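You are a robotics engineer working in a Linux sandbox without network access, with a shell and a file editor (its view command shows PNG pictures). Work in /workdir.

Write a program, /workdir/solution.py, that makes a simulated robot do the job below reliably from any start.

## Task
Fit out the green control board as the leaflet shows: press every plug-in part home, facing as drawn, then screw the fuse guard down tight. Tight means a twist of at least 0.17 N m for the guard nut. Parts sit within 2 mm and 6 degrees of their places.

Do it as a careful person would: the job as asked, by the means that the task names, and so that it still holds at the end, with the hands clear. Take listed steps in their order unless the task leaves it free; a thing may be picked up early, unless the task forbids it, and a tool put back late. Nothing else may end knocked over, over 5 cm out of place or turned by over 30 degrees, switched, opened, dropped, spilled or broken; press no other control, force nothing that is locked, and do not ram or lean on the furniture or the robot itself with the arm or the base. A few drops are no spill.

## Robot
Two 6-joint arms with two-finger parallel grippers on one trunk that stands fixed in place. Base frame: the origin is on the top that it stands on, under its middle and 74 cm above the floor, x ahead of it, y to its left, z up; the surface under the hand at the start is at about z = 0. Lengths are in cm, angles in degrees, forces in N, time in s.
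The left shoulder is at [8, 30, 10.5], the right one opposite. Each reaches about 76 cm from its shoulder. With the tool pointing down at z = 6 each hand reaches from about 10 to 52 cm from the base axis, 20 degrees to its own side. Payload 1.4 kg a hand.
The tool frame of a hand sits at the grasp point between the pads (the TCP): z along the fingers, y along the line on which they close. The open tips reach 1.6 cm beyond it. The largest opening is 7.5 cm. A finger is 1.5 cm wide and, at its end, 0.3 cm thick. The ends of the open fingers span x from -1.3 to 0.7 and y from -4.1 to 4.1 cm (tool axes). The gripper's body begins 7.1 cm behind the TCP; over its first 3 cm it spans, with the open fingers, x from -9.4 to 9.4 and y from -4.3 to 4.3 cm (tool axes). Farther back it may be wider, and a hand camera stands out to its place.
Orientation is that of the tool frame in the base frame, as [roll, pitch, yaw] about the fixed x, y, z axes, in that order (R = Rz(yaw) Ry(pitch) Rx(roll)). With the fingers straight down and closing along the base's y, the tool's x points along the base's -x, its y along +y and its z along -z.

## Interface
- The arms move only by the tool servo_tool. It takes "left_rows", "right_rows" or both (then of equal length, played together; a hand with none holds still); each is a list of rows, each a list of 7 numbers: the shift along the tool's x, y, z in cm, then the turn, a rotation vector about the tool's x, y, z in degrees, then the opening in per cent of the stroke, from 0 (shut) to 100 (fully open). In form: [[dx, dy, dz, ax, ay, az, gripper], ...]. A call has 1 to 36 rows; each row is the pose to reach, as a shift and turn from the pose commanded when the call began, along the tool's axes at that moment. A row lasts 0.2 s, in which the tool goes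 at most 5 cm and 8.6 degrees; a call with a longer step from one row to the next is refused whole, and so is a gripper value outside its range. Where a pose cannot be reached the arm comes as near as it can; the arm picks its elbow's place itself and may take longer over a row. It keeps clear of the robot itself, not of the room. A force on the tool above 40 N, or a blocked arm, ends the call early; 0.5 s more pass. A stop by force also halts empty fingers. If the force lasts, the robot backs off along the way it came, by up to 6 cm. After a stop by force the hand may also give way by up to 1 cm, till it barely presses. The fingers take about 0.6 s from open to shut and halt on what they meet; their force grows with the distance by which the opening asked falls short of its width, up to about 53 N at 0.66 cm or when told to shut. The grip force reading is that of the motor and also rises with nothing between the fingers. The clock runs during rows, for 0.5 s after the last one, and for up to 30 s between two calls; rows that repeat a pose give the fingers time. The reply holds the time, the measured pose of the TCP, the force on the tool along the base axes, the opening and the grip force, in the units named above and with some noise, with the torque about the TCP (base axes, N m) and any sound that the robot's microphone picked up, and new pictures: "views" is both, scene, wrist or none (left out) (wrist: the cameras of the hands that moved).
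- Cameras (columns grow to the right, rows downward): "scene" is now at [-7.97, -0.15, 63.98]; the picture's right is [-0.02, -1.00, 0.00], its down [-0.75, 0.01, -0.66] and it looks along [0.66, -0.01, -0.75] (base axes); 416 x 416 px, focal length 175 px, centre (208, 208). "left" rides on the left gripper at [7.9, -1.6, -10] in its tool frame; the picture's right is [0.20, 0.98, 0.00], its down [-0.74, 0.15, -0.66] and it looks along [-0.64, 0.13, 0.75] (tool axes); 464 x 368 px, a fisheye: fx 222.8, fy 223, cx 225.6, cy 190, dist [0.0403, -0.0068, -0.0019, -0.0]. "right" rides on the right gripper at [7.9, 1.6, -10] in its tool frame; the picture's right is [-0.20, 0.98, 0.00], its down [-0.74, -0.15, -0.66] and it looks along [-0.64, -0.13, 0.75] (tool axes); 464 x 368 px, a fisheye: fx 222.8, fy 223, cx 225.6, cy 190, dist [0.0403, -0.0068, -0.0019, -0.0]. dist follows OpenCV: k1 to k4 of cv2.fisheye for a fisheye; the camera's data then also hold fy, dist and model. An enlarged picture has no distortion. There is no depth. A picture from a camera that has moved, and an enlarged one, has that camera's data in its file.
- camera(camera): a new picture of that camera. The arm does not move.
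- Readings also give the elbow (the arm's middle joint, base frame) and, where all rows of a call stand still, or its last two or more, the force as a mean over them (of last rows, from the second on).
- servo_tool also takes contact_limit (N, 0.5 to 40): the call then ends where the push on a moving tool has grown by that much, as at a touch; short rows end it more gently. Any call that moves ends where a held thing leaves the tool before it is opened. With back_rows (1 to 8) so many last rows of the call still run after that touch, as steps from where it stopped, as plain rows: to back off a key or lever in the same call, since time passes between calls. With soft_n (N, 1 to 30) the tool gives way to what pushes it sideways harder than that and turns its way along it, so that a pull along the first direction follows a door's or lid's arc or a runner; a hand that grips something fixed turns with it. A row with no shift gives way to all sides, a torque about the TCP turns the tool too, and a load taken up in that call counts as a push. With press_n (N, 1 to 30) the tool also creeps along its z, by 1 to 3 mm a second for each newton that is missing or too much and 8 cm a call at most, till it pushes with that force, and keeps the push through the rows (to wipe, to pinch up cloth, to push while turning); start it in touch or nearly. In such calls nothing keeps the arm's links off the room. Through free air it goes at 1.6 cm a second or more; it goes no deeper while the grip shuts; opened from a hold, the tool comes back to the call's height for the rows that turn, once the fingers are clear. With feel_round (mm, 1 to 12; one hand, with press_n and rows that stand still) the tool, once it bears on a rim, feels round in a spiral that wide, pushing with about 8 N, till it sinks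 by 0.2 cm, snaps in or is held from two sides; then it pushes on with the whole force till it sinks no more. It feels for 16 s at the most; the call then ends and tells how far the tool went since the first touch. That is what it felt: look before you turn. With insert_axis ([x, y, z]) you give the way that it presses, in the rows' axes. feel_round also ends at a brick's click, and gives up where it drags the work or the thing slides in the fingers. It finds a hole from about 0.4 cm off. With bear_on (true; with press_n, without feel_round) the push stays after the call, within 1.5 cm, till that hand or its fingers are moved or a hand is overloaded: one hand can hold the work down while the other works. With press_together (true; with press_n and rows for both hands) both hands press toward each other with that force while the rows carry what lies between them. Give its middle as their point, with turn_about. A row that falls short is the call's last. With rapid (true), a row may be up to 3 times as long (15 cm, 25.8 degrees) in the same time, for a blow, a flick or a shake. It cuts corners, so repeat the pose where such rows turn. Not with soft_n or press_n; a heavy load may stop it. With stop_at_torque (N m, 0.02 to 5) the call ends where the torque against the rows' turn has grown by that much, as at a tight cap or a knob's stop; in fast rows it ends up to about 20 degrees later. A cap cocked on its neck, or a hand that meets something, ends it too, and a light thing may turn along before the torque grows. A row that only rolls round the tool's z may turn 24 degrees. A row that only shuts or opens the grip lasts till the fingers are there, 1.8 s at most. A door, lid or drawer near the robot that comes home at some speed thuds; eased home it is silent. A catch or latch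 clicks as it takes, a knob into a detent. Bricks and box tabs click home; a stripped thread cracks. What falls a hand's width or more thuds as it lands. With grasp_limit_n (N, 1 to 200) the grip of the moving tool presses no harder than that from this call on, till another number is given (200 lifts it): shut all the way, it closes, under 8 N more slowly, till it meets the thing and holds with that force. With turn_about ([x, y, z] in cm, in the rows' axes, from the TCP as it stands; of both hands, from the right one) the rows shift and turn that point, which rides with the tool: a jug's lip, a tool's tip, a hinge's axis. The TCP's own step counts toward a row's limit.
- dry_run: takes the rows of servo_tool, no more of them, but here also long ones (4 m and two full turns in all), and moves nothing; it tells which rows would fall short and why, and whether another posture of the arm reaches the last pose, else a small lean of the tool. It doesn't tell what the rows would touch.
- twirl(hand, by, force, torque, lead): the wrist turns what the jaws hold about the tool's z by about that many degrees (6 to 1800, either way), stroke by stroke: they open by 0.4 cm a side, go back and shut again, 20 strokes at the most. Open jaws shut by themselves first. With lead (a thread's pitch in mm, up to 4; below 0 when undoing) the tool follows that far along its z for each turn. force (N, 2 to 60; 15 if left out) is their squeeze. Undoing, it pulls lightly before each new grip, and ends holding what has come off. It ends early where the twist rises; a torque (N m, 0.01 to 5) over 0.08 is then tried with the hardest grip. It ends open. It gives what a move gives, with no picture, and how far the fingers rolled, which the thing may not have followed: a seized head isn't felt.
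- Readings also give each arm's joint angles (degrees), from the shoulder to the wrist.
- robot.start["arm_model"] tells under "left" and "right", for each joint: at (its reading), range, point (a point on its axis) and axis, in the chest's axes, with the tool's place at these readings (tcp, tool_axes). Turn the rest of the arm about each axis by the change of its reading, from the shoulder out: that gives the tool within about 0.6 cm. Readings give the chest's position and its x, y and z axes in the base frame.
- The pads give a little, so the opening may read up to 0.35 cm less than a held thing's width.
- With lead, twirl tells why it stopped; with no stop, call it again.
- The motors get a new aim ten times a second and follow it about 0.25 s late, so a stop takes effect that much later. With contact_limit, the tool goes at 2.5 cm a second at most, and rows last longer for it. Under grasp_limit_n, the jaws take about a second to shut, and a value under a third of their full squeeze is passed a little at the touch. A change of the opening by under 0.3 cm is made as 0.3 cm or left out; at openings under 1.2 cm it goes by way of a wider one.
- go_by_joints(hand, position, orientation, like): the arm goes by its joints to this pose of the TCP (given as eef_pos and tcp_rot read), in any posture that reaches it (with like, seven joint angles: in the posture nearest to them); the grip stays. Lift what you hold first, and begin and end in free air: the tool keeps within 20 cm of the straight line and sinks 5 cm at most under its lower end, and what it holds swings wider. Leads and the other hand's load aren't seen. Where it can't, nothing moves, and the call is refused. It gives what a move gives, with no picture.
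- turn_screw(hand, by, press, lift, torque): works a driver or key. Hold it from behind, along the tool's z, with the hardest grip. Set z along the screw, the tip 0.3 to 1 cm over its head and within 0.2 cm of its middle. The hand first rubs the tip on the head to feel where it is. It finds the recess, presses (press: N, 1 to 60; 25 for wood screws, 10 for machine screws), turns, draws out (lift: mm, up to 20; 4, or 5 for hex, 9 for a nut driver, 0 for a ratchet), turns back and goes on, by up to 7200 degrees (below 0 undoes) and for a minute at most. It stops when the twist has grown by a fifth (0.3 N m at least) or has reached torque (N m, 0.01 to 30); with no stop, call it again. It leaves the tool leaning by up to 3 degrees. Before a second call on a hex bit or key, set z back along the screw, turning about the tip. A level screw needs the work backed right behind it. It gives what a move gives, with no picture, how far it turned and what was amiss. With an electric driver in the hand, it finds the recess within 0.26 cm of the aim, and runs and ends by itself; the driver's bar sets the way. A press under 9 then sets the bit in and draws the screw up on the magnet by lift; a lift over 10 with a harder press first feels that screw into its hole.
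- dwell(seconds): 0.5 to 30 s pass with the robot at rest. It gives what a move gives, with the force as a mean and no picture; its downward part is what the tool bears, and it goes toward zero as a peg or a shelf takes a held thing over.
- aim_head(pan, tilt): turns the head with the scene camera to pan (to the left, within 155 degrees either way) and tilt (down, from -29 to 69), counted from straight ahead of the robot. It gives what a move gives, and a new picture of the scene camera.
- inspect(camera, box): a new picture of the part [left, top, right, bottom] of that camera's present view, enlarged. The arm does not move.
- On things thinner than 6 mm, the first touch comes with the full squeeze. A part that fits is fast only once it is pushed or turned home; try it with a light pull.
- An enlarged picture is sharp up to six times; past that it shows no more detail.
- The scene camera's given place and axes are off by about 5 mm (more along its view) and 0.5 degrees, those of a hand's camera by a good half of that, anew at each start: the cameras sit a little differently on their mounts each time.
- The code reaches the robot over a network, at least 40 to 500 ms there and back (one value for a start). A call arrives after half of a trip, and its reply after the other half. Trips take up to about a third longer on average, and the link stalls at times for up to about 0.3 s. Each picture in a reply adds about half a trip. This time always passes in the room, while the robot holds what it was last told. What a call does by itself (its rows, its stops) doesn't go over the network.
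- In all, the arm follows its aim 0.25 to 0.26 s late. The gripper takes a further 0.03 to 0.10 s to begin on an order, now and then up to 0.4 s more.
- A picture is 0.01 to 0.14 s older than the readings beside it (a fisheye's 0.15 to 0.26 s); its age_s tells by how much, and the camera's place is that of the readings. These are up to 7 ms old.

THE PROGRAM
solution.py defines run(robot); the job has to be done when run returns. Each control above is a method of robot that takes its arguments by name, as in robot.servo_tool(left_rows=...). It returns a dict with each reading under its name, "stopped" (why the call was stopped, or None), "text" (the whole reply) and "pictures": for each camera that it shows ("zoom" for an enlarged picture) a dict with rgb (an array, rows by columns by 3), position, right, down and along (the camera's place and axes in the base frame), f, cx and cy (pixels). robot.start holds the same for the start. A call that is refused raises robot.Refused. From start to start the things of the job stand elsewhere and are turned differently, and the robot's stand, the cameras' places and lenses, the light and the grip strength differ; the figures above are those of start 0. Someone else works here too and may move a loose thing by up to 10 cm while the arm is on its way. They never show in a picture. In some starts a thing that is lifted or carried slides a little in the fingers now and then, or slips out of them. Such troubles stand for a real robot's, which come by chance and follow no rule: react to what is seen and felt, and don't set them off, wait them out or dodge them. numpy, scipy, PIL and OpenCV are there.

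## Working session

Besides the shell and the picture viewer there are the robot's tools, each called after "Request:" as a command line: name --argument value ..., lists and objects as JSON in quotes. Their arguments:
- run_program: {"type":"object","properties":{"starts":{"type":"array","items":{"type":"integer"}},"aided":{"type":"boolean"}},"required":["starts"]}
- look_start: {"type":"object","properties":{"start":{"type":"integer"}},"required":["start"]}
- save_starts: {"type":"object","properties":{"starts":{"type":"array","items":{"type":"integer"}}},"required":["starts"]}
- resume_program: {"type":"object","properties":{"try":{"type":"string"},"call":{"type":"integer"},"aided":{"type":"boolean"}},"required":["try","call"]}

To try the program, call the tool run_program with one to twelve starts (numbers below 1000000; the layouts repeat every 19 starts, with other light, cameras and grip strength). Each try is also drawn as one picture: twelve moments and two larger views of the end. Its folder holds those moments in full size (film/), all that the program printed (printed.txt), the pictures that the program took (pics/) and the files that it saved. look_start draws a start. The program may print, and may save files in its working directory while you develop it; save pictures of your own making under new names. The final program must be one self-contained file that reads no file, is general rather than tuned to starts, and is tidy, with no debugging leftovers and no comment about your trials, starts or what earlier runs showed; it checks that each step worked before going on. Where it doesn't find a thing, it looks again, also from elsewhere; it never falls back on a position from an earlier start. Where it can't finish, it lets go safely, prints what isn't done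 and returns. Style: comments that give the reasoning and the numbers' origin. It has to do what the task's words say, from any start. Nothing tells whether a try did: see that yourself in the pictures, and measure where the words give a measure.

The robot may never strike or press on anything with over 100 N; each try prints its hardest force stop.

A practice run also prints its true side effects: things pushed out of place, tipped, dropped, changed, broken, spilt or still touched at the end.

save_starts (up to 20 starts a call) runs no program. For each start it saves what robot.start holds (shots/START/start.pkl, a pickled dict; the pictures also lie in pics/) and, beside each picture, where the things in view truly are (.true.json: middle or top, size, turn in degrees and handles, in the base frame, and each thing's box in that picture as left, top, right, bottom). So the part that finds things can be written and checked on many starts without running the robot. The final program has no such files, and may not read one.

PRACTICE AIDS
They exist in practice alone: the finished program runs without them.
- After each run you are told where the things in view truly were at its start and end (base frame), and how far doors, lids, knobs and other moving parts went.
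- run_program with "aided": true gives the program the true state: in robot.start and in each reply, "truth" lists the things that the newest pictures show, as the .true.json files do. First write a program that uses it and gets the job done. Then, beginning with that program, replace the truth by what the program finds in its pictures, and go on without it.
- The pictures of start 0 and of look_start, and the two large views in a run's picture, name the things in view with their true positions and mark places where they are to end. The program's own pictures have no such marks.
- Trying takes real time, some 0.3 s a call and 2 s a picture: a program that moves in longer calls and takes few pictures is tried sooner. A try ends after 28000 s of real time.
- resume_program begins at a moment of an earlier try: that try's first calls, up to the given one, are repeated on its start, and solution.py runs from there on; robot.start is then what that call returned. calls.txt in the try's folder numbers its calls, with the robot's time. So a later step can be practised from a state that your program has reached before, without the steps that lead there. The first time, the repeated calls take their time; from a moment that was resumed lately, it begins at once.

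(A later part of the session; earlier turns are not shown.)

```bash
cd /workdir && cat src/h_motion.py src/i_plan.py
```

```text
# ----------------------------------------------------------------------------------------------
# Moving an arm
# ----------------------------------------------------------------------------------------------

# Friction lets each joint trail its aim by about this many degrees, and its gears have some play.
BAND = np.array([0.45, 1.3, 1.1, 1.4, 1.0, 1.0])
PLAY = np.array([0.19, 0.09, 0.04, 0.06, 0.1, 0.1])
# Raised and folded back, out of the head's view of the table and of the other arm's way.
AWAY = np.array([0.0, -40, 85, 10, 0, 0])
# Everything of the job is lower than this, so a hand that stays above it knocks nothing over.
CEILING = 7.5


class Trouble(Exception):
    """A step didn't go as meant. The job then looks again and tries anew."""


def eased(count):
    shares = np.arange(1, count + 1) / count
    return 0.5 * shares + 0.25 * (1 - np.cos(np.pi * shares))


class Link:
    """The robot, with the last readings that it gave."""

    def __init__(self, robot):
        self.robot, self.reply = robot, robot.start

    def call(self, name, **arguments):
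        try:
            reply = getattr(self.robot, name)(**arguments)
        except self.robot.Refused as refusal:
            raise Trouble(f"{name} was refused: {refusal}") from refusal
        if "left_eef_pos" in reply:
            self.reply = reply
        return reply

    def enlarge(self, camera, frame):
        return self.call("inspect", camera=camera, box=[float(edge) for edge in frame])["pictures"]["zoom"]


class Arm:
    """Joint angles come in three kinds: aim (as commanded), read (as the motors tell) and joints (as they are)."""

    def __init__(self, link, name):
        self.link, self.name, self.lens = link, name, link.reply["pictures"][name]
        self.given_mount = inverse(read_pose(link.reply, name)) @ camera_pose(self.lens)
        self.mount, self.offsets, self.grey = self.given_mount, np.zeros(6), mat_colour(self.lens["rgb"])
        self.aim, self.aim_known, self.opening = self.read, False, STROKE
        self.held, self.grasp = None, None

    @property
    def read(self):
        return joints_for(self.name, read_pose(self.link.reply, self.name))

    @property
    def joints(self):
        read = self.read
        return read + self.offsets - PLAY * np.clip((self.aim - read) / (0.85 * BAND), -1, 1)

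    @property
    def tool(self):
        return tool_at(self.name, self.joints)

    @property
    def camera(self):
        return self.tool @ self.mount

    @property
    def width(self):
        return self.link.reply[self.name + "_gripper_width"]

    @property
    def force(self):
        return np.array(self.link.reply[self.name + "_wrist_force"])

    @property
    def fingers(self):
        return fingers(round(self.width * 20) / 20), self.tool

    @property
    def load(self):
        """The pose of what it holds."""
        return self.tool @ inverse(self.grasp.frame)

    def bulk(self, joints=None):
        load = carry(inverse(self.grasp.frame), skin(self.held.shape, 1.5)) if self.held else np.zeros((0, 3))
        return Bulk(self.name, self.joints if joints is None else joints, max(self.width, self.opening), load)

    def look(self, point, half):
        """An enlarged view of what lies within half (cm) of a point."""
        lens, (x, y, z) = self.lens, carry(inverse(self.camera), point)
        off = np.arctan2(np.hypot(x, y), z)
        radius = lens["f"] * off * np.polyval([*lens["dist"][::-1], 1], off ** 2)
        size = np.array(lens["rgb"].shape[1::-1])
        # Past six times, an enlarged picture shows no more.
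        half = np.clip(lens["f"] * np.arctan(half / norm([x, y, z])), size[0] / 12, 0.4 * size[1])
        middle = np.clip([lens["cx"], lens["cy"]] + radius * unit([x, y]), half + 1, size - half - 1)
        return View(self.link.enlarge(self.name, [*middle - half, *middle + half]), self.camera, self.grey)

    def check(self, reply):
        """After a stop or a row that fell short, the robot aims at about where the arm has got to."""
        amiss = reply["stopped"] or next((key for key in reply if "out of reach" in key), None)
        if amiss:
            self.aim, self.aim_known = self.read, False
            raise Trouble(f"the {self.name} arm stopped: {amiss}")

    def play(self, path, **options):
        """Aim at these joint angles, one row for each."""
        path = np.array(path)
        if np.isnan(path).any():
            raise Trouble(f"the {self.name} arm can't reach that far")
        steps = inverse(tool_at(self.name, self.aim)) @ tool_at(self.name, path)
        rows = np.c_[steps[:, :3, 3], spin_of(steps), np.full(len(path), 100 * self.opening / STROKE)]
        reply = self.link.call("servo_tool", **{self.name + "_rows": rows.round(4).tolist()}, **options)
        self.aim = path[-1]
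        self.check(reply)

    def grip(self, opening):
        self.opening = float(np.clip(opening, 0, STROKE))
        self.play([self.aim])

    def find_aim(self):
        """Rows count from the robot's own aim, so when that is in doubt, give it a new one outright."""
        aim = self.read
        tool = tool_at(self.name, aim)
        with warnings.catch_warnings():
            warnings.simplefilter("ignore")  # of gimbal lock, which does no harm here
            angles = Rotation.from_matrix(tool[:3, :3]).as_euler("xyz", degrees=True)
        reply = self.link.call("go_by_joints", hand=self.name, position=tool[:3, 3].tolist(), orientation=angles.tolist())
        self.aim, self.aim_known = aim, True
        self.check(reply)

    def rows_to(self, aim, pace, least=1):
        """The fewest eased rows to an aim, with each at most pace times as long as a plain row may be."""
        for count in range(least, 36):
            path = self.aim + np.outer([0, *eased(count)], aim - self.aim)
            tools = tool_at(self.name, path)
            far, turned = gap(tools[:-1], tools[1:])
            if max(far.max() / 5, turned.max() / 8.6) < pace:
                break
        return list(path[1:])

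    def glide(self, joints):
        """Go briskly and straight in joint space. One call may not turn the tool by half a turn."""
        start, end = self.aim, joints - self.offsets
        tools = tool_at(self.name, np.linspace(start, end, 20))
        parts = int(gap(tools[:-1], tools[1:])[1].sum() / 170) + 1
        for aim in np.linspace(start, end, parts + 1)[1:]:
            self.play(self.rows_to(aim, 2.3, 2) + [aim], rapid=True)

    def route(self, goal, terrain, other):
        """Joint angles to go through, with 2.2 cm of room save near the ends; None if none are found."""
        start = self.joints
        ends = self.bulk(np.array([start, goal]))
        at_ends, lowest = ends.room(terrain, other), ends.points[..., 2].min(1)

        def clear(a, b):
            bulk = self.bulk(np.linspace(a, b, int(np.abs(b - a) @ [1, 1, 0.8, 0.5, 0.4, 0.2] / 3) + 3))
            far = norm(bulk.tool[:, None, :3, 3] - ends.tool[:, :3, 3])
            high = bulk.points[..., 2].min(1) >= np.minimum((lowest - 0.3 + 0.4 * far).min(1), CEILING)
            return high.all() and (bulk.room(terrain, other) >= np.minimum((at_ends - 0.3 + 0.15 * far).min(1), 2.2)).all()

        def raised(joints, by):
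            return np.clip(joints - [0, by, 0, 0, 0, 0], LIMITS[0] + 4, LIMITS[1] - 4)

        def backed(joints, by):
            return joints_for(self.name, tool_at(self.name, joints) @ shift(z=-by))

        random = np.random.default_rng(1)
        outs, ins = ([vias for vias in ([], [raised(j, 12)], [backed(j, 6)], [raised(j, 28)],
                                        [backed(j, 6), raised(backed(j, 6), 20)])
                      if all(leeway(via) > 2 for via in vias)] for j in (start, goal))
        middles = [[]] + [[raised((start + goal) / 2, by)] for by in (15, 35)] + [[AWAY]] + [
            [raised((start + goal) / 2 + random.normal(size=6) * [25, 15, 20, 25, 20, 20], 25)] for _ in range(8)]
        ways = [[start, *out, *middle, *back[::-1], goal] for out in outs for middle in middles for back in ins]
        known = {}
        for way in sorted(ways, key=len):
            for a, b in zip(way, way[1:]):
                key = a.tobytes() + b.tobytes()
                if key not in known:
                    known[key] = clear(a, b)
                if not known[key]:
                    break
            else:
                return way[1:]
        return None

    def settle(self, tool, onward, within):
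        """Come to a pose, within so many cm, with each joint's friction taken up the way that it goes on.

        A joint that is nudged sticks and then jumps, but after the same run-up it stops at the same
        place. So it takes the run-up again, with the aim trimmed by what it missed.
        """
        goal = joints_for(self.name, tool)
        way = np.where(joints_for(self.name, onward) < goal, -1, 1)
        aim = goal - self.offsets + way * (0.9 * BAND + PLAY)
        for _ in range(4):
            back = aim - 2.6 * way * BAND
            self.play(self.rows_to(back, 0.5, 2) + [back + share * (aim - back) for share in eased(4)] + [aim])
            miss = carry(inverse(self.tool), carry(tool, [TIP * Z])[0]) - TIP * Z
            trace("settle", self.name, miss, gap(self.tool, tool)[1])
            # A miss along the way on does no harm.
            ahead = unit(carry(inverse(tool), onward[:3, 3]))
            if norm(miss - 0.7 * (miss @ ahead) * ahead) < within and gap(self.tool, tool)[1] < 12 * within:
                break
            aim = aim + 0.9 * (goal - self.joints)

    def slide(self, tool, step=0.7):
        """Go straight to a pose, by about step (cm) a row. Joints that reverse have their friction taken up first."""
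        start, lag = self.tool, self.aim - self.read
        far, turned = gap(start, tool)
        path = joints_for(self.name, between(start, tool, eased(min(int(max(far / step, turned / 4)) + 2, 30))))
        move = path[-1] - self.joints
        reverse = (np.sign(move) * lag < 0.4 * BAND) & (np.abs(move) > 0.12)
        trims = np.where(reverse, np.sign(move) * (0.9 * BAND + PLAY) - self.offsets, self.aim - self.joints)
        first = self.rows_to(self.joints + trims, 0.9) if reverse.any() else []
        self.play([*first, *path + trims, path[-1] + trims])

    def lean(self, by):
        """Move the aim by a vector. Against something firm, the soft arm then pushes that way, by 4 to 8 N a cm."""
        tool = tool_at(self.name, self.aim)
        self.play(joints_for(self.name, between(tool, shift(*by) @ tool, [*eased(int(norm(by) / 0.6) + 2), 1])))

    def relax(self):
        """Stop pushing, and stay."""
        self.play(self.rows_to(self.read, 0.25, 2))


# ----------------------------------------------------------------------------------------------
# Planning how to hold a part. Costs are in points; a hand-over counts as much as a poor grasp.
# ----------------------------------------------------------------------------------------------

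HAND_OVER = 4.0
OTHER = {"left": "right", "right": "left"}


@dataclass
class Grasp:
    """One way to hold a part or, with arrays, many."""
    frame: np.ndarray  # the tool's pose in the part's frame
    centre: np.ndarray  # the middle of what the pads touch, in the part's frame
    width: np.ndarray
    wide: np.ndarray  # the opening to come and go with
    dip: np.ndarray  # how far the tips reach past the nearest point of the part
    cost: np.ndarray

    def __getitem__(self, index):
        return Grasp(*(np.asarray(field)[index] for field in vars(self).values()))

    @staticmethod
    def joined(batches):
        return Grasp(*(np.concatenate(fields) for fields in zip(*(vars(batch).values() for batch in batches))))


def faces(shape, axis):
    """The shape as two pads see it that close along an axis, in cells of a millimetre.

    Gives the cells' places, how far out the shape reaches in each toward either pad, and the same for
    only those faces that may be squeezed: the flats of its body, and not pins, loop or antenna.
    """
    points = skin(shape, 0.09)
    out = np.outer([1, -1], points @ axis)
    firm = np.zeros(out.shape, bool)
    for solid in shape.solids:
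        if np.ptp(solid.corners, axis=0).prod() > 0.8:
            inside = (points @ solid.planes[:, :3].T + solid.planes[:, 3]).max(1) < 0.02
            firm |= inside & (out > np.outer([1, -1], solid.corners @ axis).max(1, keepdims=True) - 0.03)
    plane = swing(Z, axis)[:, :2]
    cells, index = np.unique(np.round(points @ plane / 0.1), axis=0, return_inverse=True)
    reach, flats = np.full((2, 2, len(cells)), -9.0)
    for side in (0, 1):
        np.maximum.at(reach[side], index, out[side])
        np.maximum.at(flats[side], index[firm[side]], out[side, firm[side]])
    return 0.1 * cells @ plane.T, reach, flats


@lru_cache(None)
def grasps(name):
    """All sound ways to hold a part, in steps of 15 degrees and 3 mm."""
    shape, batches = PARTS[name], []
    axes = {"guard": [Y], "nut": [Z] + [r @ X for r in TURNS[1:12:2]]}
    for axis in axes.get("nut" if name == "standoff" else name, [X, Y, Z]):
        cells, reach, flats = faces(shape, axis)
        for flip, tilt in ((flip, tilt) for flip in (1, -1) for tilt in range(0, 360, 15)):
            along = spin(tilt * axis) @ (X if abs(axis[2]) > 0.5 else -Z)
            if name == "guard" and abs(along[2]) < 0.8:
                continue
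            rotation = np.column_stack([np.cross(flip * axis, along), flip * axis, along])
            x, z = cells @ rotation[:, 0], cells @ along
            count = min(int(np.ptp(x) / 0.6) + 1, 8)
            aside, dip = (a.ravel() for a in np.meshgrid(np.arange(-count, count + 1) * 0.3, np.arange(0.55, 2.7, 0.3)))
            tx, tz = shape.middle @ rotation[:, 0] + aside, z.min() + dip - TIP
            depth = on_pad(x - tx[:, None], z - tz[:, None])
            # Whatever comes within a millimetre of the pads may end up between them.
            outmost = np.where(depth[:, None] > -0.1, reach, -9).max(2)
            touch = (depth > 0) & (flats >= outmost[..., None] - 0.04).all(1)
            weights = touch / np.maximum(touch.sum(1, keepdims=True), 1)
            cx, cz = weights @ x, weights @ z
            # The patch should lie well inside the pad, and be wide enough that the part can't swivel.
            hold = on_pad(cx - tx, cz - tz)
            spread = np.sqrt(np.maximum(weights @ (x * x + z * z) - cx ** 2 - cz ** 2, 0))
            middle = flip * (outmost[:, 0] - outmost[:, 1]) / 2
            centre = np.c_[cx, middle, cz] @ rotation.T
            cost = (4 * np.maximum(0.42 - hold, 0) + 4 * np.maximum(0.45 - spread, 0)
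                    + 0.4 * norm(np.cross(centre - shape.middle, axis)) + 2 * (outmost.sum(1) < 0.6))
            batch = Grasp(pose(rotation, np.c_[tx, middle, tz] @ rotation.T), centre, outmost.sum(1),
                          np.maximum(outmost.sum(1) + 0.9, 1.7), dip, cost)
            batches.append(batch[(touch.sum(1) > 8) & (hold > 0.17) & (spread > 0.2)])
    return Grasp.joined(batches)


def likeliest(costs, count, noise=2.0):
    """The indices of some of the cheapest, shuffled a little so that they aren't all alike."""
    order = np.argsort(costs + np.random.default_rng(count).uniform(0, noise, len(costs)))[:count]
    return order[np.isfinite(costs[order])]


def grasp_costs(hand, frames, holds, terrain, costs, lift):
    """What it costs to have these grasps on a part at the best of some poses, and which pose that is.

    The hand has to be able to back off along its fingers, and to rise by lift. Tips that brush
    what is under them do no harm, so 1.5 mm less room will do there than beside them.
    """
    tools = (frames[:, None] @ holds.frame).reshape(-1, 4, 4)
    costs = np.where(tools[:, 2, 2] < -0.55, costs.ravel(), np.inf)
    tried = np.flatnonzero(np.isfinite(costs))
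    tools, held = tools[tried], holds[tried % len(holds.cost)]
    backed = tools @ pose(None, np.outer(-held.dip - 3, Z))
    free = np.min([leeway(joints_for(hand, t)) for t in (tools, backed, shift(z=lift) @ tools)], 0)
    clear = terrain.over(carry(tools, hand_points(ENDS, held.wide)), 0.1).min(-1) > 0
    guess = np.where(clear & (free > 3), costs[tried] + 0.15 * np.maximum(14 - free, 0), np.inf)
    best = likeliest(guess, 2000)
    tools, held = tools[best], held[best]
    tips = np.min([terrain.room(carry(tools, hand_points(TIPS, opening)), (0.1, 0.2, 0.3, 0.5), 0.15)
                   for opening in (held.width, held.wide)], 0)
    rest = terrain.room(carry(tools, hand_points(REST, held.wide)), (0.5, 1.2))
    costs = np.full(len(costs), np.inf)
    costs[tried[best]] = np.where((tips > 0.09) & (rest > 0.4), guess[best] + 16 * (0.5 - tips) ** 2 + 1.2 - rest, np.inf)
    costs = costs.reshape(len(frames), -1)
    return costs.min(0), costs.argmin(0)


def slant(frames, holds):
    """How many degrees the tool leans from straight down."""
    return np.degrees(np.arccos(np.clip(-(frames[:, None] @ holds.frame)[..., 2, 2], -1, 1)))


def pick_costs(hand, thing, holds, terrain):
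    frames = thing.frame[None]
    return grasp_costs(hand, frames, holds, terrain, holds.cost + (slant(frames, holds) / 45) ** 2, 3)[0]


def seat_costs(hand, name, seats, holds, terrain):
    """A push should go along the fingers and through the part's middle. A nut has to lie on the tool's axis."""
    lean = slant(seats, holds)
    costs = holds.cost + (lean / 24) ** 2 + 1.5 * norm(holds.centre[:, :2])
    if name == "nut":
        off = norm(carry(inverse(holds.frame), [PARTS[name].middle])[:, 0, :2])
        costs = np.where((lean < 8) & (off < 0.25), costs + 4 * off, np.inf)
    return grasp_costs(hand, seats, holds, terrain, np.where(lean < 40, costs, np.inf), entry(name) + 2)


def entry(name):
    """How high over its seat a part is when it first meets its socket or stud."""
    return {"standoff": STUD_TOP - PCB_TOP, "guard": STUD_TOP - PCB_TOP - 3.4,
            "nut": STUD_TOP - PCB_TOP - 3.8}.get(name, -PINS[0])


def pair_costs(first, second):
    """For each of some grasps and each of some others: the cost of having both hands on the part at once."""
    i, j = np.nonzero(first.frame[:, :3, 2] @ second.frame[:, :3, 2].T < 0.3)
    for points in (ENDS, np.vstack([TIPS, REST])):
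        room = np.min([hand_clearance(carry(inverse(a.frame) @ b.frame, hand_points(points, b.width)),
                                      a.width[:, None], a.wide[:, None]).min(-1, initial=9)
                       for a, b in ((first[i], second[j]), (second[j], first[i]))], 0)
        i, j, room = (a[room > 0.17] for a in (i, j, room))
    costs = np.full((len(first.cost), len(second.cost)), np.inf)
    costs[i, j] = HAND_OVER + 14 * np.maximum(0.55 - room, 0) ** 2
    return costs


def chains(holds, starts, ends):
    """Ways from a first grasp to a last, as lists of (hand, index), the cheapest first.

    starts and ends give each hand's cost for each grasp. A tool can lean only some 35 degrees near
    the table, so a part that lies the wrong way up goes from hand to hand, once or twice.
    """
    found = []
    for hand in BASES:
        costs = starts[hand] + ends[hand]
        found += [(costs[i], [(hand, i)]) for i in likeliest(costs, 12, 0.2)]
    for twice in (False, True):
        if min([cost for cost, _ in found], default=99) < (1 + twice) * HAND_OVER + 3:
            break
        for hand, other in OTHER.items():
            first = likeliest(starts[hand], 30 if twice else 80)
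            middle = likeliest(holds.cost, 200, 8.0) if twice else likeliest(ends[other], 4000 // max(len(first), 8))
            last = likeliest(ends[hand], 40) if twice else middle
            if not len(first) or not len(last):
                continue
            costs = starts[hand][first, None] + pair_costs(holds[first], holds[middle])
            if twice:
                onward = pair_costs(holds[middle], holds[last]) + ends[hand][last]
                costs += holds.cost[middle] + onward.min(1)
            else:
                costs += ends[other][middle]
            for i, j in zip(*np.unravel_index(likeliest(costs.ravel(), 25, 0.8), costs.shape)):
                chain = [(hand, first[i]), (other, middle[j])]
                found.append((costs[i, j], chain + [(hand, last[onward[j].argmin()])] if twice else chain))
    return sorted(found, key=lambda pair: pair[0])


ROTATIONS = Rotation.random(30000, np.random.default_rng(2)).as_matrix()


@lru_cache(None)
def offering_poses(hand):
    """Poses of the tool between the arms, low enough that a part which slips doesn't fall far."""
    tools = pose(ROTATIONS, np.random.default_rng(3).uniform((15, -15, 10), (42, 15, 24), (len(ROTATIONS), 3)))
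    return tools[np.minimum(*[leeway(joints_for(hand, tools @ shift(z=z))) for z in (0, -5)]) > 8]


def meeting(hand, offered, taken, terrain):
    """The joint angles at which a hand can offer a part to the other one; None if there are none."""
    tools = offering_poses(hand)
    theirs = tools @ inverse(offered.frame) @ taken.frame
    joints = [joints_for(hand, tools), joints_for(OTHER[hand], theirs),
              joints_for(OTHER[hand], theirs @ shift(z=-taken.dip - 3))]
    free = np.min([leeway(j) for j in joints], 0)
    costs = np.where(free > 7, 0.1 * np.maximum(22 - free, 0) + 0.08 * tools[:, 2, 3], np.inf)
    for i in likeliest(costs, 25, 0.3):
        giver, taker = Bulk(hand, joints[0][i], offered.wide), Bulk(OTHER[hand], np.array(joints)[1:, i], taken.wide)
        high = min(giver.points[..., 2].min(), taker.points[..., 2].min()) > CEILING
        if high and giver.room(terrain) > 2 and (taker.room(terrain, giver, hands=False) > 2).all():
            return joints[0][i]
    return None


def lookouts(arm, point, distance, lean):
    """Joint angles at which the hand's camera sees a point from this far, from up to lean off upright.

    Also gives the ways in which it then looks. The point shows in the picture's upper half, clear
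    of the fingers.
    """
    rays = ROTATIONS @ unit([0, -0.38, 1])
    steep = -rays[:, 2] > np.cos(np.radians(lean))
    joints = joints_for(arm.name, pose(ROTATIONS[steep], point - distance * rays[steep]) @ inverse(arm.mount))
    free = leeway(joints) > 6
    return joints[free], rays[steep][free]
```

```bash
cd /workdir && cat src/j_calibration.py src/k_cell.py; cat dev/hooks.py dev/build.py dev/show.py
```

```text
# ----------------------------------------------------------------------------------------------
# Calibration
# ----------------------------------------------------------------------------------------------

class Calibration:
    """Each joint reads up to 3 degrees off, and each camera sits a few millimetres off its given place.

    Pictures of the board from many postures, and of the fingers, tell both, and where the board is.
    """

    def __init__(self, arms, board):
        self.arms, self.board, self.first_guess = arms, board, board.frame
        self.sightings, self.values = [], np.zeros(6 + 12 * len(arms))

    def add(self, arm, fit, joints=None):
        """A fit of the board, seen from these joint angles, or else of the hand's own fingers."""
        floor = np.diag([0.04] * 3 + [0.12] * 3) ** 2
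        weights = np.linalg.inv(np.linalg.cholesky(4 * fit.covariance + floor))
        read = None if joints is None else joints - arm.offsets
        self.sightings.append((arm, read, inverse(fit.views[0].camera) @ fit.frame, fit, weights))

    def unpack(self, values):
        board = shift(*values[:3]) @ turned_about(self.first_guess, spin(values[3:6]), self.first_guess[:3, 3])
        return board, {arm: (v[:6], arm.given_mount @ pose(spin(v[9:]), v[6:9]))
                       for arm, v in zip(self.arms, values[6:].reshape(-1, 12))}

    def misses(self, values):
        board, arms = self.unpack(values)
        # The board lies flat on the table; the other spreads are those that the robot's data give.
        misses = [values / ([3, 3, 0.03, 0.05, 0.05, 3] + ([2] * 6 + [0.3] * 6) * len(arms))]
        for arm, (offsets, mount) in arms.items():
            own = [sighting for sighting in self.sightings if sighting[0] is arm]
            tools = tool_at(arm.name, np.reshape([AWAY if s[1] is None else s[1] for s in own], (-1, 6)) + offsets)
            for (_, read, seen, fit, weights), tool in zip(own, tools):
                error = fit.frame @ inverse(tool if read is None else board) @ tool @ mount @ seen @ inverse(fit.frame)
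                turned = np.degrees(cv2.Rodrigues(error[:3, :3])[0].ravel())
                misses.append(weights @ np.r_[carry(error, fit.pivot) - fit.pivot, turned])
        return np.concatenate(misses)

    def solve(self):
        self.values = least_squares(self.misses, self.values, loss="soft_l1", f_scale=2, max_nfev=6).x
        self.board.frame, arms = self.unpack(self.values)
        for arm, (offsets, mount) in arms.items():
            arm.offsets, arm.mount = offsets, mount
        trace("calibration", np.sqrt((self.misses(self.values)[30:] ** 2).mean()), self.values)


# ----------------------------------------------------------------------------------------------
# The work place: both arms, and what is known of the things in it
# ----------------------------------------------------------------------------------------------

class Cell:
    def __init__(self, robot):
        self.link = Link(robot)
        self.arms = {name: Arm(self.link, name) for name in BASES}
        self.board, self.things = None, []
        self.ground, self.clutter = Terrain(FOOTING), []
        self.head_error, self.barred = np.eye(4), []

    def other(self, arm):
        return self.arms[OTHER[arm.name]]

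    def holder(self, thing):
        return next((arm for arm in self.arms.values() if arm.held is thing), None)

    def lying(self):
        return [thing for thing in self.things if not self.holder(thing)]

    def models(self, *without):
        return [thing.model for thing in self.lying() if thing not in without]

    def terrain(self, *without, clutter=True):
        return Terrain(self.models(*without) + self.clutter * clutter, self.ground)

    # ------------------------------------------------------------------ going about

    def travel(self, arm, joints, terrain=None):
        """Go to some joint angles. The other arm gets out of the way first, unless it holds something."""
        terrain, other = terrain or self.terrain(), self.other(arm)
        if not other.held and np.abs(other.joints - AWAY)[1:].max() > 6:
            self.go(other, AWAY, terrain)
        self.go(arm, joints, terrain)

    def go(self, arm, joints, terrain):
        way = arm.route(joints, terrain, self.other(arm).bulk()) if leeway(joints) > 0 else None
        if way is None:
            raise Trouble(f"the {arm.name} arm has no free way")
        trace("go", arm.name, len(way), joints)
        for step in way:
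            if not arm.aim_known and arm.bulk().points[:, 2].min() > CEILING:
                arm.find_aim()
            arm.glide(step)
        # Friction alone doesn't keep a joint this far from its aim.
        if (np.abs(arm.aim - arm.read) > 2.5 * BAND + 0.5).any():
            trace("astray", arm.name, arm.aim - arm.read)
            arm.aim_known = False

    def park(self, pan=0):
        terrain = self.terrain()
        for arm in self.arms.values():
            joints = AWAY + [pan * np.sign(BASES[arm.name][1]), 0, 0, 0, 0, 0]
            if np.abs(arm.joints - joints).max() > 6:
                self.go(arm, joints, terrain)

    def look_from(self, arm, joints, costs, terrain, low=CEILING - 1):
        """Go to the cheapest of these postures that has room."""
        order = np.argsort(costs)[:150]
        for few in np.split(order, range(10, len(order), 10)) if len(order) else []:
            bulk = arm.bulk(joints[few])
            roomy = few[(bulk.room(terrain) > 2) & (bulk.points[..., 2].min(1) > low)]
            if len(roomy):
                return self.travel(arm, joints[roomy[0]], terrain)
        raise Trouble(f"the {arm.name} hand has nowhere to look from")

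    # ------------------------------------------------------------------ seeing from the head

    def overview(self):
        """The table as the head sees it, enlarged five times, from the arms' feet to the far edge."""
        side = self.link.robot.start["pictures"]["scene"]["rgb"].shape[0] // 5
        tiles = [self.link.enlarge("scene", (u, v, u + side, v + side))
                 for v in (128, 128 + side) for u in range(0, 5 * side, side)]
        trace_keep("tiles", tiles)
        return panorama(tiles, 5, self.head_error)

    def strangeness(self, view):
        balls = []
        for arm in self.arms.values():
            bulk = arm.bulk()
            balls += [*zip(bulk.balls, RADII + 0.3), *((point, 1.8) for point in bulk.points)]
        strangeness = Strangeness(view, FOOTING + [thing.model for thing in self.lying()], balls)
        self.ground = Terrain(FOOTING, strangeness.keep_out)
        return strangeness

    def begin(self):
        """Raise the arms, find the board, and learn the arms' errors from it."""
        for arm in self.arms.values():
            arm.find_aim()
            arm.glide(arm.joints - [0, 20, 0, 0, 0, 0])
            arm.glide(AWAY)
        for pan in (0, 25, -25):
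            self.link.call("aim_head", pan=pan, tilt=58)
            view = self.overview()
            fit = find_fixture(view, "board", FOOTING)
            trace_fit("board", fit)
            if fit.support > 0.5:
                break
        else:
            raise Trouble("the board is nowhere to be seen")
        self.board = Thing("board", laid_flat(view, fit.frame))
        self.things = [self.board]
        self.things += [Thing(name, laid_flat(view, find_fixture(view, name, FOOTING + self.models()).frame))
                        for name in ("rack", "tray")]
        self.strangeness(view)
        calibration = Calibration(list(self.arms.values()), self.board)
        for arm in self.arms.values():
            self.calibrate(arm, calibration)

    def calibrate(self, arm, calibration):
        board, terrain, been, greys = self.board, self.terrain(), [], []
        for opening in (7, 1.5, 3, 7, 2, 4, 7):
            joints, rays = lookouts(arm, board.middle, 29, 50)
            # Each posture should differ from the earlier ones in as many joints as may be.
            novelty = np.min([np.sqrt(np.abs(joints - j) @ np.diag([2, 1, 1, 1, 1.5, 0.5])).sum(1) for j in been]
                             or [30 * -rays[:, 2]], 0)
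            arm.opening = opening
            # Till the errors are known, the hand may be 4 cm from where it is read.
            self.look_from(arm, joints, -novelty, terrain, CEILING + 4)
            been.append(arm.joints)
            view = arm.look(board.middle, 17)
            pixels = grid(40, view.size[0] / 40).reshape(-1, 2) + view.size / 2
            bare = view.cast(pixels, self.models() + [arm.fingers])[1] < 0
            bare &= self.ground.over(view.on_level(pixels), 0.1) > -0.1
            if bare.sum() > 100:
                greys.append(mat_colour(sample(view.rgb, pixels[bare]) * arm.grey))
                arm.grey = np.median(greys, 0)
                view = View(view.picture, view.camera, arm.grey)
            yaw = np.degrees(np.arctan2(board.frame[1, 0], board.frame[0, 0]))
            guess = find_flat(view, board.shape, FLAT_SIGNS["board"], [arm.fingers], board.middle[:2], (6, 6),
                              yaw + np.arange(-9, 10, 3))
            fit = Fit([view], board.shape, guess, [arm.fingers], 1.5, (2, 2, 2, 5, 5, 5))
            fit = Fit([view], board.shape, fit.frame, [arm.fingers], 0.6, (2, 2, 2, 5, 5, 5))
            trace_fit("calibration", fit)
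            if fit.support > 0.45:
                calibration.add(arm, fit, arm.joints)
            if opening < 5:
                fit = Fit([arm.look(carry(arm.tool, -Z), 4.5)], *arm.fingers, reach=0.6, spread=(0.4,) * 3 + (0.6,) * 3,
                          pivot=arm.tool[:3, 3])
                trace_fit("fingers", fit)
                if fit.support > 0.3:
                    calibration.add(arm, fit)
            calibration.solve()
        if sum(sighting[0] is arm and sighting[1] is not None for sighting in calibration.sightings) < 3:
            raise Trouble(f"the {arm.name} hand's camera doesn't find the board")

    def survey(self, wanted, pan=0):
        """Find the loose things anew, from the head. wanted: the parts that should be lying about."""
        self.park(pan)
        self.link.call("aim_head", pan=0, tilt=58)
        view = self.overview()
        self.things = [self.board] + [t for t in self.things if t.name in PARTS and (not t.loose or self.holder(t))]
        # The board doesn't move, so where it seems to, the head's camera is off.
        fit = Fit([view], *self.board.model, self.models(self.board), 1.5, (0.6,) * 6, pivot=view.eye)
        trace_fit("head", fit)
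        error = self.board.frame @ inverse(fit.frame)
        self.head_error, view.camera = error @ self.head_error, error @ view.camera
        for name in ("rack", "tray"):
            fit = find_fixture(view, name, FOOTING + self.models())
            trace(name, fit.support, fit.frame[:3, 3])
            if fit.support > 0.3:
                self.things.append(Thing(name, laid_flat(view, fit.frame)))
        if "guard" in wanted:
            fit = find_guard(view, self.models(), Terrain(self.models()))
            if fit and fit.support > 0.4:
                self.things.append(Thing("guard", fit.frame))
        strangeness = self.strangeness(view)
        self.things += strangeness.parts([name for name in wanted if name != "guard"], self.barred)
        self.clutter = [(LUMP, shift(x, y)) for x, y, _ in strangeness.clutter()]
        trace_view("survey", view, self.models() + self.clutter)
        trace("survey", *[f"{t.name} {t.middle.round(1)}" for t in self.things])

    # ------------------------------------------------------------------ seeing from a hand

    def around(self, point, *without):
        return [thing.model for thing in self.lying()
                if thing not in without and norm(thing.middle - point) < thing.shape.reach + 12]

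    def examine(self, thing, arm):
        """Look at a part from two sides and learn its pose, and that of whatever may be in the fingers' way."""
        terrain, views, guard = self.terrain(), [], thing.name == "guard"
        for _ in range(2):
            joints, rays = lookouts(arm, thing.middle, 25 if guard else 20, 50)
            costs = np.abs(joints - arm.joints).max(1) / 70 + 3 * (1 + rays[:, 2])
            if views:
                apart = np.degrees(np.arccos(rays @ unit(thing.middle - views[0].eye)))
                costs += np.abs(apart - 38) / 6
            self.look_from(arm, joints, costs, terrain)
            views.append(arm.look(thing.middle, thing.shape.reach + 3.5))
        near = [t for t in self.lying() if t is not thing and t is not self.board and t.name not in FIXTURES and t.loose
                and norm(t.middle - thing.middle) < min(thing.shape.reach, 3) + t.shape.reach + 3]
        others = self.around(thing.middle, thing, *near)
        if guard:
            fit = Fit(views, *thing.model, others, 1.2, (1, 1, 0.5, 2, 2, 4), slack=0.1)
        else:
            fit = recognise(views, thing.shape, thing.middle, 1.6, others, [thing.frame], slack=0.12)
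        trace_fit("examine " + thing.name, fit)
        if fit.support < 0.42 or fit.merit < 1:
            self.barred.append((thing.name, thing.middle))
            raise Trouble(f"there is no {thing.name} where the head saw one")
        for view, seen in zip(views, fit.frames):
            view.camera = fit.frame @ inverse(seen) @ view.camera
        thing.place(fit.frame)
        for fixture in self.things:
            if fixture.name in ("rack", "tray") and fixture.distance(thing.middle) < 4:
                fit = Fit(views, *fixture.model, self.around(thing.middle, fixture), 0.7, (0.4, 0.4, 0.2, 0.2, 0.2, 0.7),
                          pivot=thing.middle)
                trace_fit(fixture.name, fit)
                fixture.frame = fit.frame
        for neighbour in near:
            if neighbour.name != "guard" and all(v.inside(v.project(neighbour.middle), 10) for v in views):
                fit = recognise(views, neighbour.shape, neighbour.middle, 1.0, self.around(thing.middle, neighbour),
                                [neighbour.frame], count=5)
                trace_fit("neighbour " + neighbour.name, fit)
                if fit.support > 0.4:
                    neighbour.frame = fit.frame
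        self.follow(thing, views, thing.frame, self.around(thing.middle, thing), (0.2,) * 3 + (4,) * 3)
        thing.sharp = True

    def follow(self, thing, views, guess, others, spread, axes=None):
        """Fit a part near a guess. Tells whether it was found there, facing as thought.

        Some parts differ only in a stripe or a pin when turned, so what each view says of that adds up.
        """
        fits = {a: Fit(views, thing.shape, guess @ turn(a * Z), others, 0.4, spread, axes) for a in thing.facings}
        for a, fit in fits.items():
            thing.facings[a] += fit.merit
        best = max(thing.facings, key=thing.facings.get)
        fit = fits[best]
        trace("facings", thing.name, *thing.facings.values())
        thing.facings = {(a - best) % 360: merit for a, merit in thing.facings.items()}
        thing.frame = fit.frame
        if fit.support < 0.6 and thing.name != "guard":
            again = recognise(views, thing.shape, thing.middle, 1.2, others, [fit.frame], depth=0.3)
            trace("again", fit.support, fit.merit, again.support, again.merit)
            if again.merit > fit.merit + 0.6 and again.support > fit.support:
                fit = again
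                thing.place(fit.frame)
        trace_fit("follow " + thing.name, fit)
        if fit.support < 0.33:
            raise Trouble(f"the {thing.name} isn't where it should be")
        return norm(thing.middle - carry(guess, thing.shape.middle)) < 0.8 and thing.shape.differ(guess, thing.frame) < 14

    def look_in_hand(self, arm):
        """Measure how a hand holds its part. The pads keep it centred and square between them."""
        thing, tool = arm.held, arm.tool
        if arm.width < arm.grasp.width - 0.55:
            arm.held = None
            raise Trouble(f"the {thing.name} has slipped out")
        views = [arm.look(carry(arm.load, point), half) for point, half in close_ups(thing)]
        others = self.around(tool[:3, 3]) + [a.fingers for a in self.arms.values()]
        same = self.follow(thing, views, arm.load, others, (0.2, 0.1, 0.2, 3, 5, 3), tool[:3, :3])
        trace("in hand", (thing.middle - carry(arm.load, thing.shape.middle)) @ tool[:3, :3], spin_of(thing.frame @ inverse(arm.load)) @ tool[:3, :3])
        change = inverse(thing.frame) @ arm.load
        arm.grasp = replace(arm.grasp, frame=inverse(thing.frame) @ tool, centre=carry(change, arm.grasp.centre))
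        return same


LUMP = Shape([box("print", (1, 1), (0, 3))])


def close_ups(thing):
    """Where to look at a part, and how widely. Of the guard it is the ends that count."""
    if thing.name == "guard":
        return [(np.array([x, 0, 0.4]), 3.5) for x, _ in STUDS]
    return [(thing.shape.middle, thing.shape.reach + 0.8)]


def laid_flat(view, frame):
    """The pose that looks the same in a far view and lies on the table."""
    yaw = np.degrees(np.arctan2(frame[1, 0], frame[0, 0]))
    return pose(spin(yaw * Z), view.on_level(view.project(frame[:3, 3])))


# ---- development hooks (not in the final program) ----
import os as _os, pickle as _pickle, time as _time, threading as _threading, faulthandler as _fh, traceback as _tb
_S = dict(n=0, link=None, log=None, t0=_time.time())
def _fmt(x):
    if isinstance(x, (float, np.floating)): return '%.2f' % x
    if isinstance(x, np.ndarray): return np.array2string(x, precision=2, suppress_small=True, max_line_width=300)
    if isinstance(x, list): return str([(a, int(b)) for a, b in x])
    return str(x)
def trace(*a):
    if _S['log'] is None: _S['log'] = open('log.txt', 'a')
    c = _S['link'].reply['clock'] if _S['link'] else 0
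    _S['log'].write('%4.0f c%d ' % (c, _S.get('calls', 0)) + ' '.join(map(_fmt, a)) + '\n'); _S['log'].flush()
def _slim(v):
    p = dict(v.picture); p['rgb'] = cv2.imencode('.png', p['rgb'], [cv2.IMWRITE_PNG_COMPRESSION, 1])[1]
    return dict(p=p, camera=v.camera, grey=getattr(v, 'grey', None), mat=v.mat)
def _name(shape):
    return next((n for n, s in {**PARTS, **FIXTURES}.items() if s is shape), None) or ('lump' if shape is LUMP else ('fingers', 2 * (np.abs(shape.corners[:, 1]).min() - .03)) if len(shape.solids) == 12 else 'footing')
def trace_keep(tag, data):
    _S['n'] += 1; _os.makedirs('d', exist_ok=True); _pickle.dump(data, open('d/%04d_%s.pkl' % (_S['n'], tag.replace(' ', '_')), 'wb')); return _S['n']
def trace_fit(tag, fit):
    n = trace_keep(tag, dict(views=[_slim(v) for v in fit.views], name=_name(fit.shape), frame=fit.frame, frames=fit.frames, others=[(_name(s), f) for s, f in fit.others], support=fit.support))
    trace('  #%d' % n, tag, 'sup', fit.support, *(['merit', fit.merit] if 'merit' in vars(fit) else []))
def trace_view(tag, view, models):
    n = trace_keep(tag, dict(views=[_slim(view)], models=[(_name(s), f) for s, f in models])); trace('  #%d' % n, tag)
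_vi = View.__init__
def _view(self, picture, camera, grey, mat='mat'):
    _vi(self, picture, camera, grey, mat); self.grey = grey if np.ndim(grey) == 1 else np.median(grey.reshape(-1, 3)[::97], 0)
View.__init__ = _view
_call = Link.call
def _logged(self, name, **k):
    _S['link'] = self; _S['calls'] = _S.get('calls', 0) + 1
    r = _call(self, name, **k)
    if r.get('stopped'): trace('STOPPED', r['stopped'], r['text'][-300:])
    for key in r:
        if key not in _KNOWN and not key.endswith(_ENDS): trace('KEY', key, str(r[key])[:200])
    return r
_KNOWN = ('stopped', 'text', 'clock', 'chest position', 'chest axes', 'head pan, tilt', 'pictures', 'truth')
_ENDS = ('_eef_pos', '_tcp_rot', '_wrist_force', '_moment', '_gripper_width', '_finger_force', '_joint angles', '_elbow', '_mean force')
Link.call = _logged
def _watchdog(seconds):
    def bite():
        _time.sleep(seconds); _fh.dump_traceback(file=open('watchdog.txt', 'w')); _os._exit(3)
    _threading.Thread(target=bite, daemon=True).start()
_run = run
def run(robot):
    _watchdog(WATCHDOG)
    try: _run(robot)
    except Exception:
        trace(_tb.format_exc()); print(_tb.format_exc()[-500:])
    trace('END real', _time.time() - _S['t0'], 'cpu', _time.process_time())
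"""python build.py [final | watchdog_seconds [extra.py]]"""
import glob,sys,re
src=''.join(open(f).read() for f in sorted(glob.glob('/workdir/src/*.py')))
if sys.argv[1]=='final':
    src=''.join(l for l in src.splitlines(True) if not re.match(r'\s*trace(_\w+)?\(',l))
else:
    src="import os\nos.environ['OMP_NUM_THREADS']=os.environ['OPENBLAS_NUM_THREADS']='1'\n"+src
    for f in sys.argv[2:]: src+='\n'+open(f).read()
    src+='\nWATCHDOG=%s\n'%sys.argv[1]+open('/workdir/dev/hooks.py').read()
open('/workdir/solution.py','w').write(src); compile(src,'solution.py','exec'); print(len(src.splitlines()),'lines')
"""python show.py RUN_DIR ids|pattern...  -> tmp/a.png"""
from eng import *
def shape_of(n): return fingers(round(n[1],2)) if isinstance(n,tuple) else LUMP if n=='lump' else {**PARTS,**FIXTURES}.get(n)
def load(f):
    d=pickle.load(open(f,'rb')); V=[]
    for v in d['views']:
        p=dict(v['p']); p['rgb']=cv2.imdecode(p['rgb'],1); V.append(View(p,v['camera'],v['grey'],list(STUFFS)[v['mat']]))
    d['views']=V
    for k in('others','models'):
        if k in d: d[k]=[(shape_of(n),fr) for n,fr in d[k] if shape_of(n)]
    if 'name' in d: d['shape']=shape_of(d['name'])
    return d
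def pics(f,raw=False):
    d=load(f); out=[]
    for i,v in enumerate(d['views']):
        if raw: im=draw(v,None,None)
        elif 'shape' in d: im=draw(v,d['shape'],d['frames'][i],d['others'])
        else:
            im=draw(v,None,None)
            for s,fr in d['models']:
                o=Outline(v,s,fr,[m for m in d['models'] if m[1] is not fr] if len(d['models'])<5 else (),4)
                for u in v.project(carry(fr,o.points)): cv2.circle(im,tuple(u.astype(int)),1,(255,0,255) if s is LUMP else (0,255,0),-1)
        cv2.putText(im,os.path.basename(f)[1:-4][:26],(3,18),0,.65,(255,255,0),2); out.append(im)
    return out
def rundir(r): return sorted(glob.glob(f'/workdir/runs/*{r}'))[-1]
if __name__=='__main__':
    A=sys.argv[2:]; raw='raw' in A; sc=[float(a[1:]) for a in A if a[0]=='x']; A=[a for a in A if a!='raw' and a[0]!='x']; F=[]
    for a in A:
        D=rundir(sys.argv[1])
        if '-' in a: F+=[f for i in range(int(a.split('-')[0]),int(a.split('-')[1])+1) for f in glob.glob(f'{D}/d/{i:04d}_*')]
        else: F+=sorted(glob.glob(f'{D}/d/{int(a):04d}_*' if a.isdigit() else f'{D}/d/*_{a}*'))
    ims=[im for f in F if 'tiles' not in f for im in pics(f,raw)]
    s=sc[0] if sc else .8 if ims[0].shape[1]>1000 else .6 if len(ims)>6 else 1
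    mont(ims,'/workdir/tmp/a.png',max(1,min(len(ims),int(1750/s/ims[0].shape[1]))),s)
```

```bash
cd /workdir && cat src/l_job.py tmp/x1.py
```

```text
# ----------------------------------------------------------------------------------------------
# The job
# ----------------------------------------------------------------------------------------------

class Job(Cell):
    def __init__(self, robot):
        super().__init__(robot)
        self.done = 0
        self.surveys = 0

    def lacking(self):
        """The parts that should be lying about."""
        names = [name for name, _ in STEPS]
        for thing in self.things:
            if thing.name in names and (not thing.loose or self.holder(thing)):
                names.remove(thing.name)
        return names

    # ------------------------------------------------------------------ taking hold

    def take(self, arm, thing, grasp):
        """Close a hand on a part that lies, or that the other hand offers. False: it lies otherwise than thought."""
        giver = self.holder(thing)
        arm.opening = float(grasp.wide)
        near, far = shift(z=-grasp.dip - 0.9), shift(z=-grasp.dip - 3)
        self.travel(arm, joints_for(arm.name, thing.frame @ grasp.frame @ far))
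        for look in range(2):
            others = self.around(thing.middle, thing) + [a.fingers for a in self.arms.values()]
            views = [arm.look(carry(thing.frame, point), half + 0.5) for point, half in close_ups(thing)]
            before, expected = thing.middle, thing.frame
            same = self.follow(thing, views, thing.frame, others, (0.3, 0.3, 0.3, 2, 2, 2))
            trace("take", thing.middle - before, gap(thing.frame, expected)[1])
            if not same:
                if giver:
                    giver.grasp = replace(giver.grasp, frame=inverse(thing.frame) @ expected @ giver.grasp.frame)
                arm.slide(expected @ grasp.frame @ far)
                return False
            tool = thing.frame @ grasp.frame
            if look == 0 or norm(carry(inverse(arm.tool), tool[:3, 3])[:2]) > 0.08:
                arm.settle(tool @ near, tool, 0.07)
        arm.slide(tool, 0.5)
        trace("arrived", carry(inverse(tool), arm.tool[:3, 3]), gap(arm.tool, tool)[1], arm.force)
        if gap(arm.tool, tool)[0] > 0.35:
            raise Trouble(f"the fingers don't get round the {thing.name}")
        reached = inverse(tool) @ arm.tool
        arm.grip(0)
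        trace("shut", arm.width, grasp.width)
        if not -0.5 < arm.width - grasp.width < 0.3:
            arm.grip(grasp.wide)
            raise Trouble(f"the fingers missed the {thing.name}")
        arm.held, arm.grasp = thing, replace(grasp, frame=grasp.frame @ shift(reached[0, 3], 0, reached[2, 3]))
        if giver:
            self.let_go(giver)
        else:
            arm.slide(shift(z=3) @ arm.tool, 1.0)
            for other in self.things:
                other.sharp = False
        self.look_in_hand(arm)
        return True

    def let_go(self, arm):
        """Open a hand no more than needed, and draw it off along its fingers."""
        arm.held = None
        arm.grip(arm.grasp.wide)
        arm.slide(arm.tool @ shift(z=-arm.grasp.dip - 2), 0.9)

    def bring(self, thing, costs_at_end):
        """Get a part into a hand, with a grasp that will do for what comes then. Gives that arm and the pose's index."""
        for _ in range(7):
            holder, holds = self.holder(thing), grasps(thing.name)
            if holder:
                holds = Grasp.joined([holds, replace(holder.grasp, cost=0.0)[None]])
            for clutter in (True, False):
                terrain = self.terrain(thing, clutter=clutter)
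                starts = {hand: np.full(len(holds.cost), np.inf) if holder else pick_costs(hand, thing, holds, terrain)
                          for hand in BASES}
                if holder:
                    starts[holder.name][-1] = 0
                ends = {hand: costs_at_end(hand, holds, terrain) for hand in BASES}
                chain, joints = self.workable(thing, holds, chains(holds, starts, {h: ends[h][0] for h in BASES}), terrain)
                trace("plan", thing.name, *[f"{h} {starts[h].min():.1f} {ends[h][0].min():.1f}" for h in BASES], chain)
                if chain:
                    break
            else:
                raise Trouble(f"no way is found to hold the {thing.name}")
            arm = self.arms[chain[0][0]]
            if not holder:
                self.take(arm, thing, holds[chain[0][1]])
            elif len(chain) == 1:
                return arm, ends[arm.name][1][-1]
            else:
                self.travel(arm, joints, terrain)
                if self.look_in_hand(arm):
                    self.take(self.other(arm), thing, holds[chain[1][1]])
        raise Trouble(f"the {thing.name} doesn't come to lie well in a hand")

    def workable(self, thing, holds, options, terrain):
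        """The first chain for which the arms have room, and where its first hand-over would be."""
        for cost, chain in options[:40]:
            hand, first = chain[0]
            if not self.holder(thing):
                joints = joints_for(hand, thing.frame @ holds.frame[first])
                if Bulk(hand, joints, holds.wide[first]).own_room(terrain) < 0.5:
                    continue
            meetings = [meeting(hand, holds[a], holds[b], terrain) for (hand, a), (_, b) in zip(chain, chain[1:])]
            if all(joints is not None for joints in meetings):
                trace("chain", cost, *[f"{h} w {holds.width[i]:.1f} dip {holds.dip[i]:.1f} z {holds.frame[i, :3, 2].round(1)}" for h, i in chain])
                return chain, (meetings or [None])[0]
        return None, None

    # ------------------------------------------------------------------ fitting a part

    def see_board(self, arm, seat):
        """The board's pose as this hand's camera sees it round a seat, which takes out what is left of the arm's error."""
        place = carry(self.board.frame, seat[:3, 3])
        others = self.around(place, self.board) + [arm.fingers] + [(arm.held.shape, arm.load)] * bool(arm.held)
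        fit = Fit([arm.look(place, 8)], *self.board.model, others, 0.45, (0.3, 0.3, 0.3, 0.4, 0.4, 0.4), pivot=place)
        trace_fit("seat", fit)
        trace("board off", fit.pivot - place, spin_of(fit.frame @ inverse(self.board.frame)))
        if fit.support < 0.3:
            raise Trouble("the board doesn't show round the seat")
        return fit.frame

    def put_in(self, arm, seat):
        thing = arm.held
        hover = shift(z=entry(thing.name) + 0.8) @ seat
        self.travel(arm, joints_for(arm.name, shift(z=1.2) @ self.board.frame @ hover @ arm.grasp.frame))
        for look in range(3):
            if not self.look_in_hand(arm):
                return False
            board = self.see_board(arm, seat)
            off = inverse(board @ hover) @ arm.load
            trace("hover", off[:3, 3], spin_of(off))
            if look and norm(off[:2, 3]) < 0.05 and norm(spin_of(off)) < 1:
                break
            arm.settle(board @ hover @ arm.grasp.frame, board @ seat @ arm.grasp.frame, 0.04)
        free = arm.force
        arm.slide(board @ shift(z=entry(thing.name) - 0.3) @ seat @ arm.grasp.frame, 0.3)
        for _ in range(14):
            off = inverse(board @ seat) @ arm.load
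            trace("push", off[:3, 3], spin_of(off), arm.force - free, arm.link.reply["text"][-150:] if "sound" in arm.link.reply["text"] or "click" in arm.link.reply["text"] else "")
            if (arm.force - free)[2] > (24 if thing.name not in ("standoff", "guard", "nut") else 5):
                break
            arm.lean(-0.6 * Z)
        trace_view("pushed", arm.look(thing.middle, 3), [(thing.shape, arm.load), (self.board.shape, board)])
        arm.relax()
        self.let_go(arm)
        board = self.see_board(arm, seat)
        fit = Fit([arm.look(carry(board @ seat, thing.shape.middle), thing.shape.reach + 1)], thing.shape, board @ seat,
                  self.around(thing.middle, thing) + [arm.fingers], 0.8, (0.03, 0.03, 0.5, 3, 3, 3))
        trace_fit("seated", fit)
        off = inverse(board @ seat) @ fit.frame
        trace("seated", off[:3, 3], spin_of(off))
        thing.frame, thing.loose = self.board.frame @ seat, False
        return True

    def step(self, name, seat):
        held = [arm.held for arm in self.arms.values() if arm.held and arm.held.name == name]
        lying = [thing for thing in self.things if thing.name == name and thing.loose]
        if not lying:
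            raise Trouble(f"no {name} is in sight")
        thing = (held or sorted(lying, key=lambda t: self.board.distance(t.middle)))[0]
        if not held and not thing.sharp:
            self.examine(thing, min(self.arms.values(), key=lambda arm: norm(BASES[arm.name] - thing.middle)))
        seats = seat @ thing.shape.alike
        # A round part is fitted the way up that it is drawn, but turned as suits the hand.
        seats = seats[::2] if len(seats) > 2 else seats
        arm, index = self.bring(thing, lambda hand, holds, terrain: seat_costs(
            hand, name, self.board.frame @ seats, holds, terrain))
        return self.put_in(arm, seats[index])

    def recover(self):
        for arm in self.arms.values():
            if not arm.held and arm.bulk().points[:, 2].min() < CEILING:
                arm.slide(arm.tool @ shift(z=-3))
        if not any(arm.held for arm in self.arms.values()):
            self.survey(self.lacking())

    def run(self):
        self.begin()
        self.survey(self.lacking())
        for name, seat in STEPS:
            for _ in range(4):
                trace("STEP", name, self.link.reply["clock"])
                try:
                    if self.step(name, seat):
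                        break
                except Trouble as trouble:
                    trace("TROUBLE", trouble)
                    self.recover()
            else:
                print("not done:", name)
                return
        self.park()


def run(robot):
    Job(robot).run()
STEPS_ALL=STEPS
_step=Job.step
def _s(self,name,seat):
    if name=='orange fuse': raise SystemError('enough')
    return _step(self,name,seat)
Job.step=_s
```

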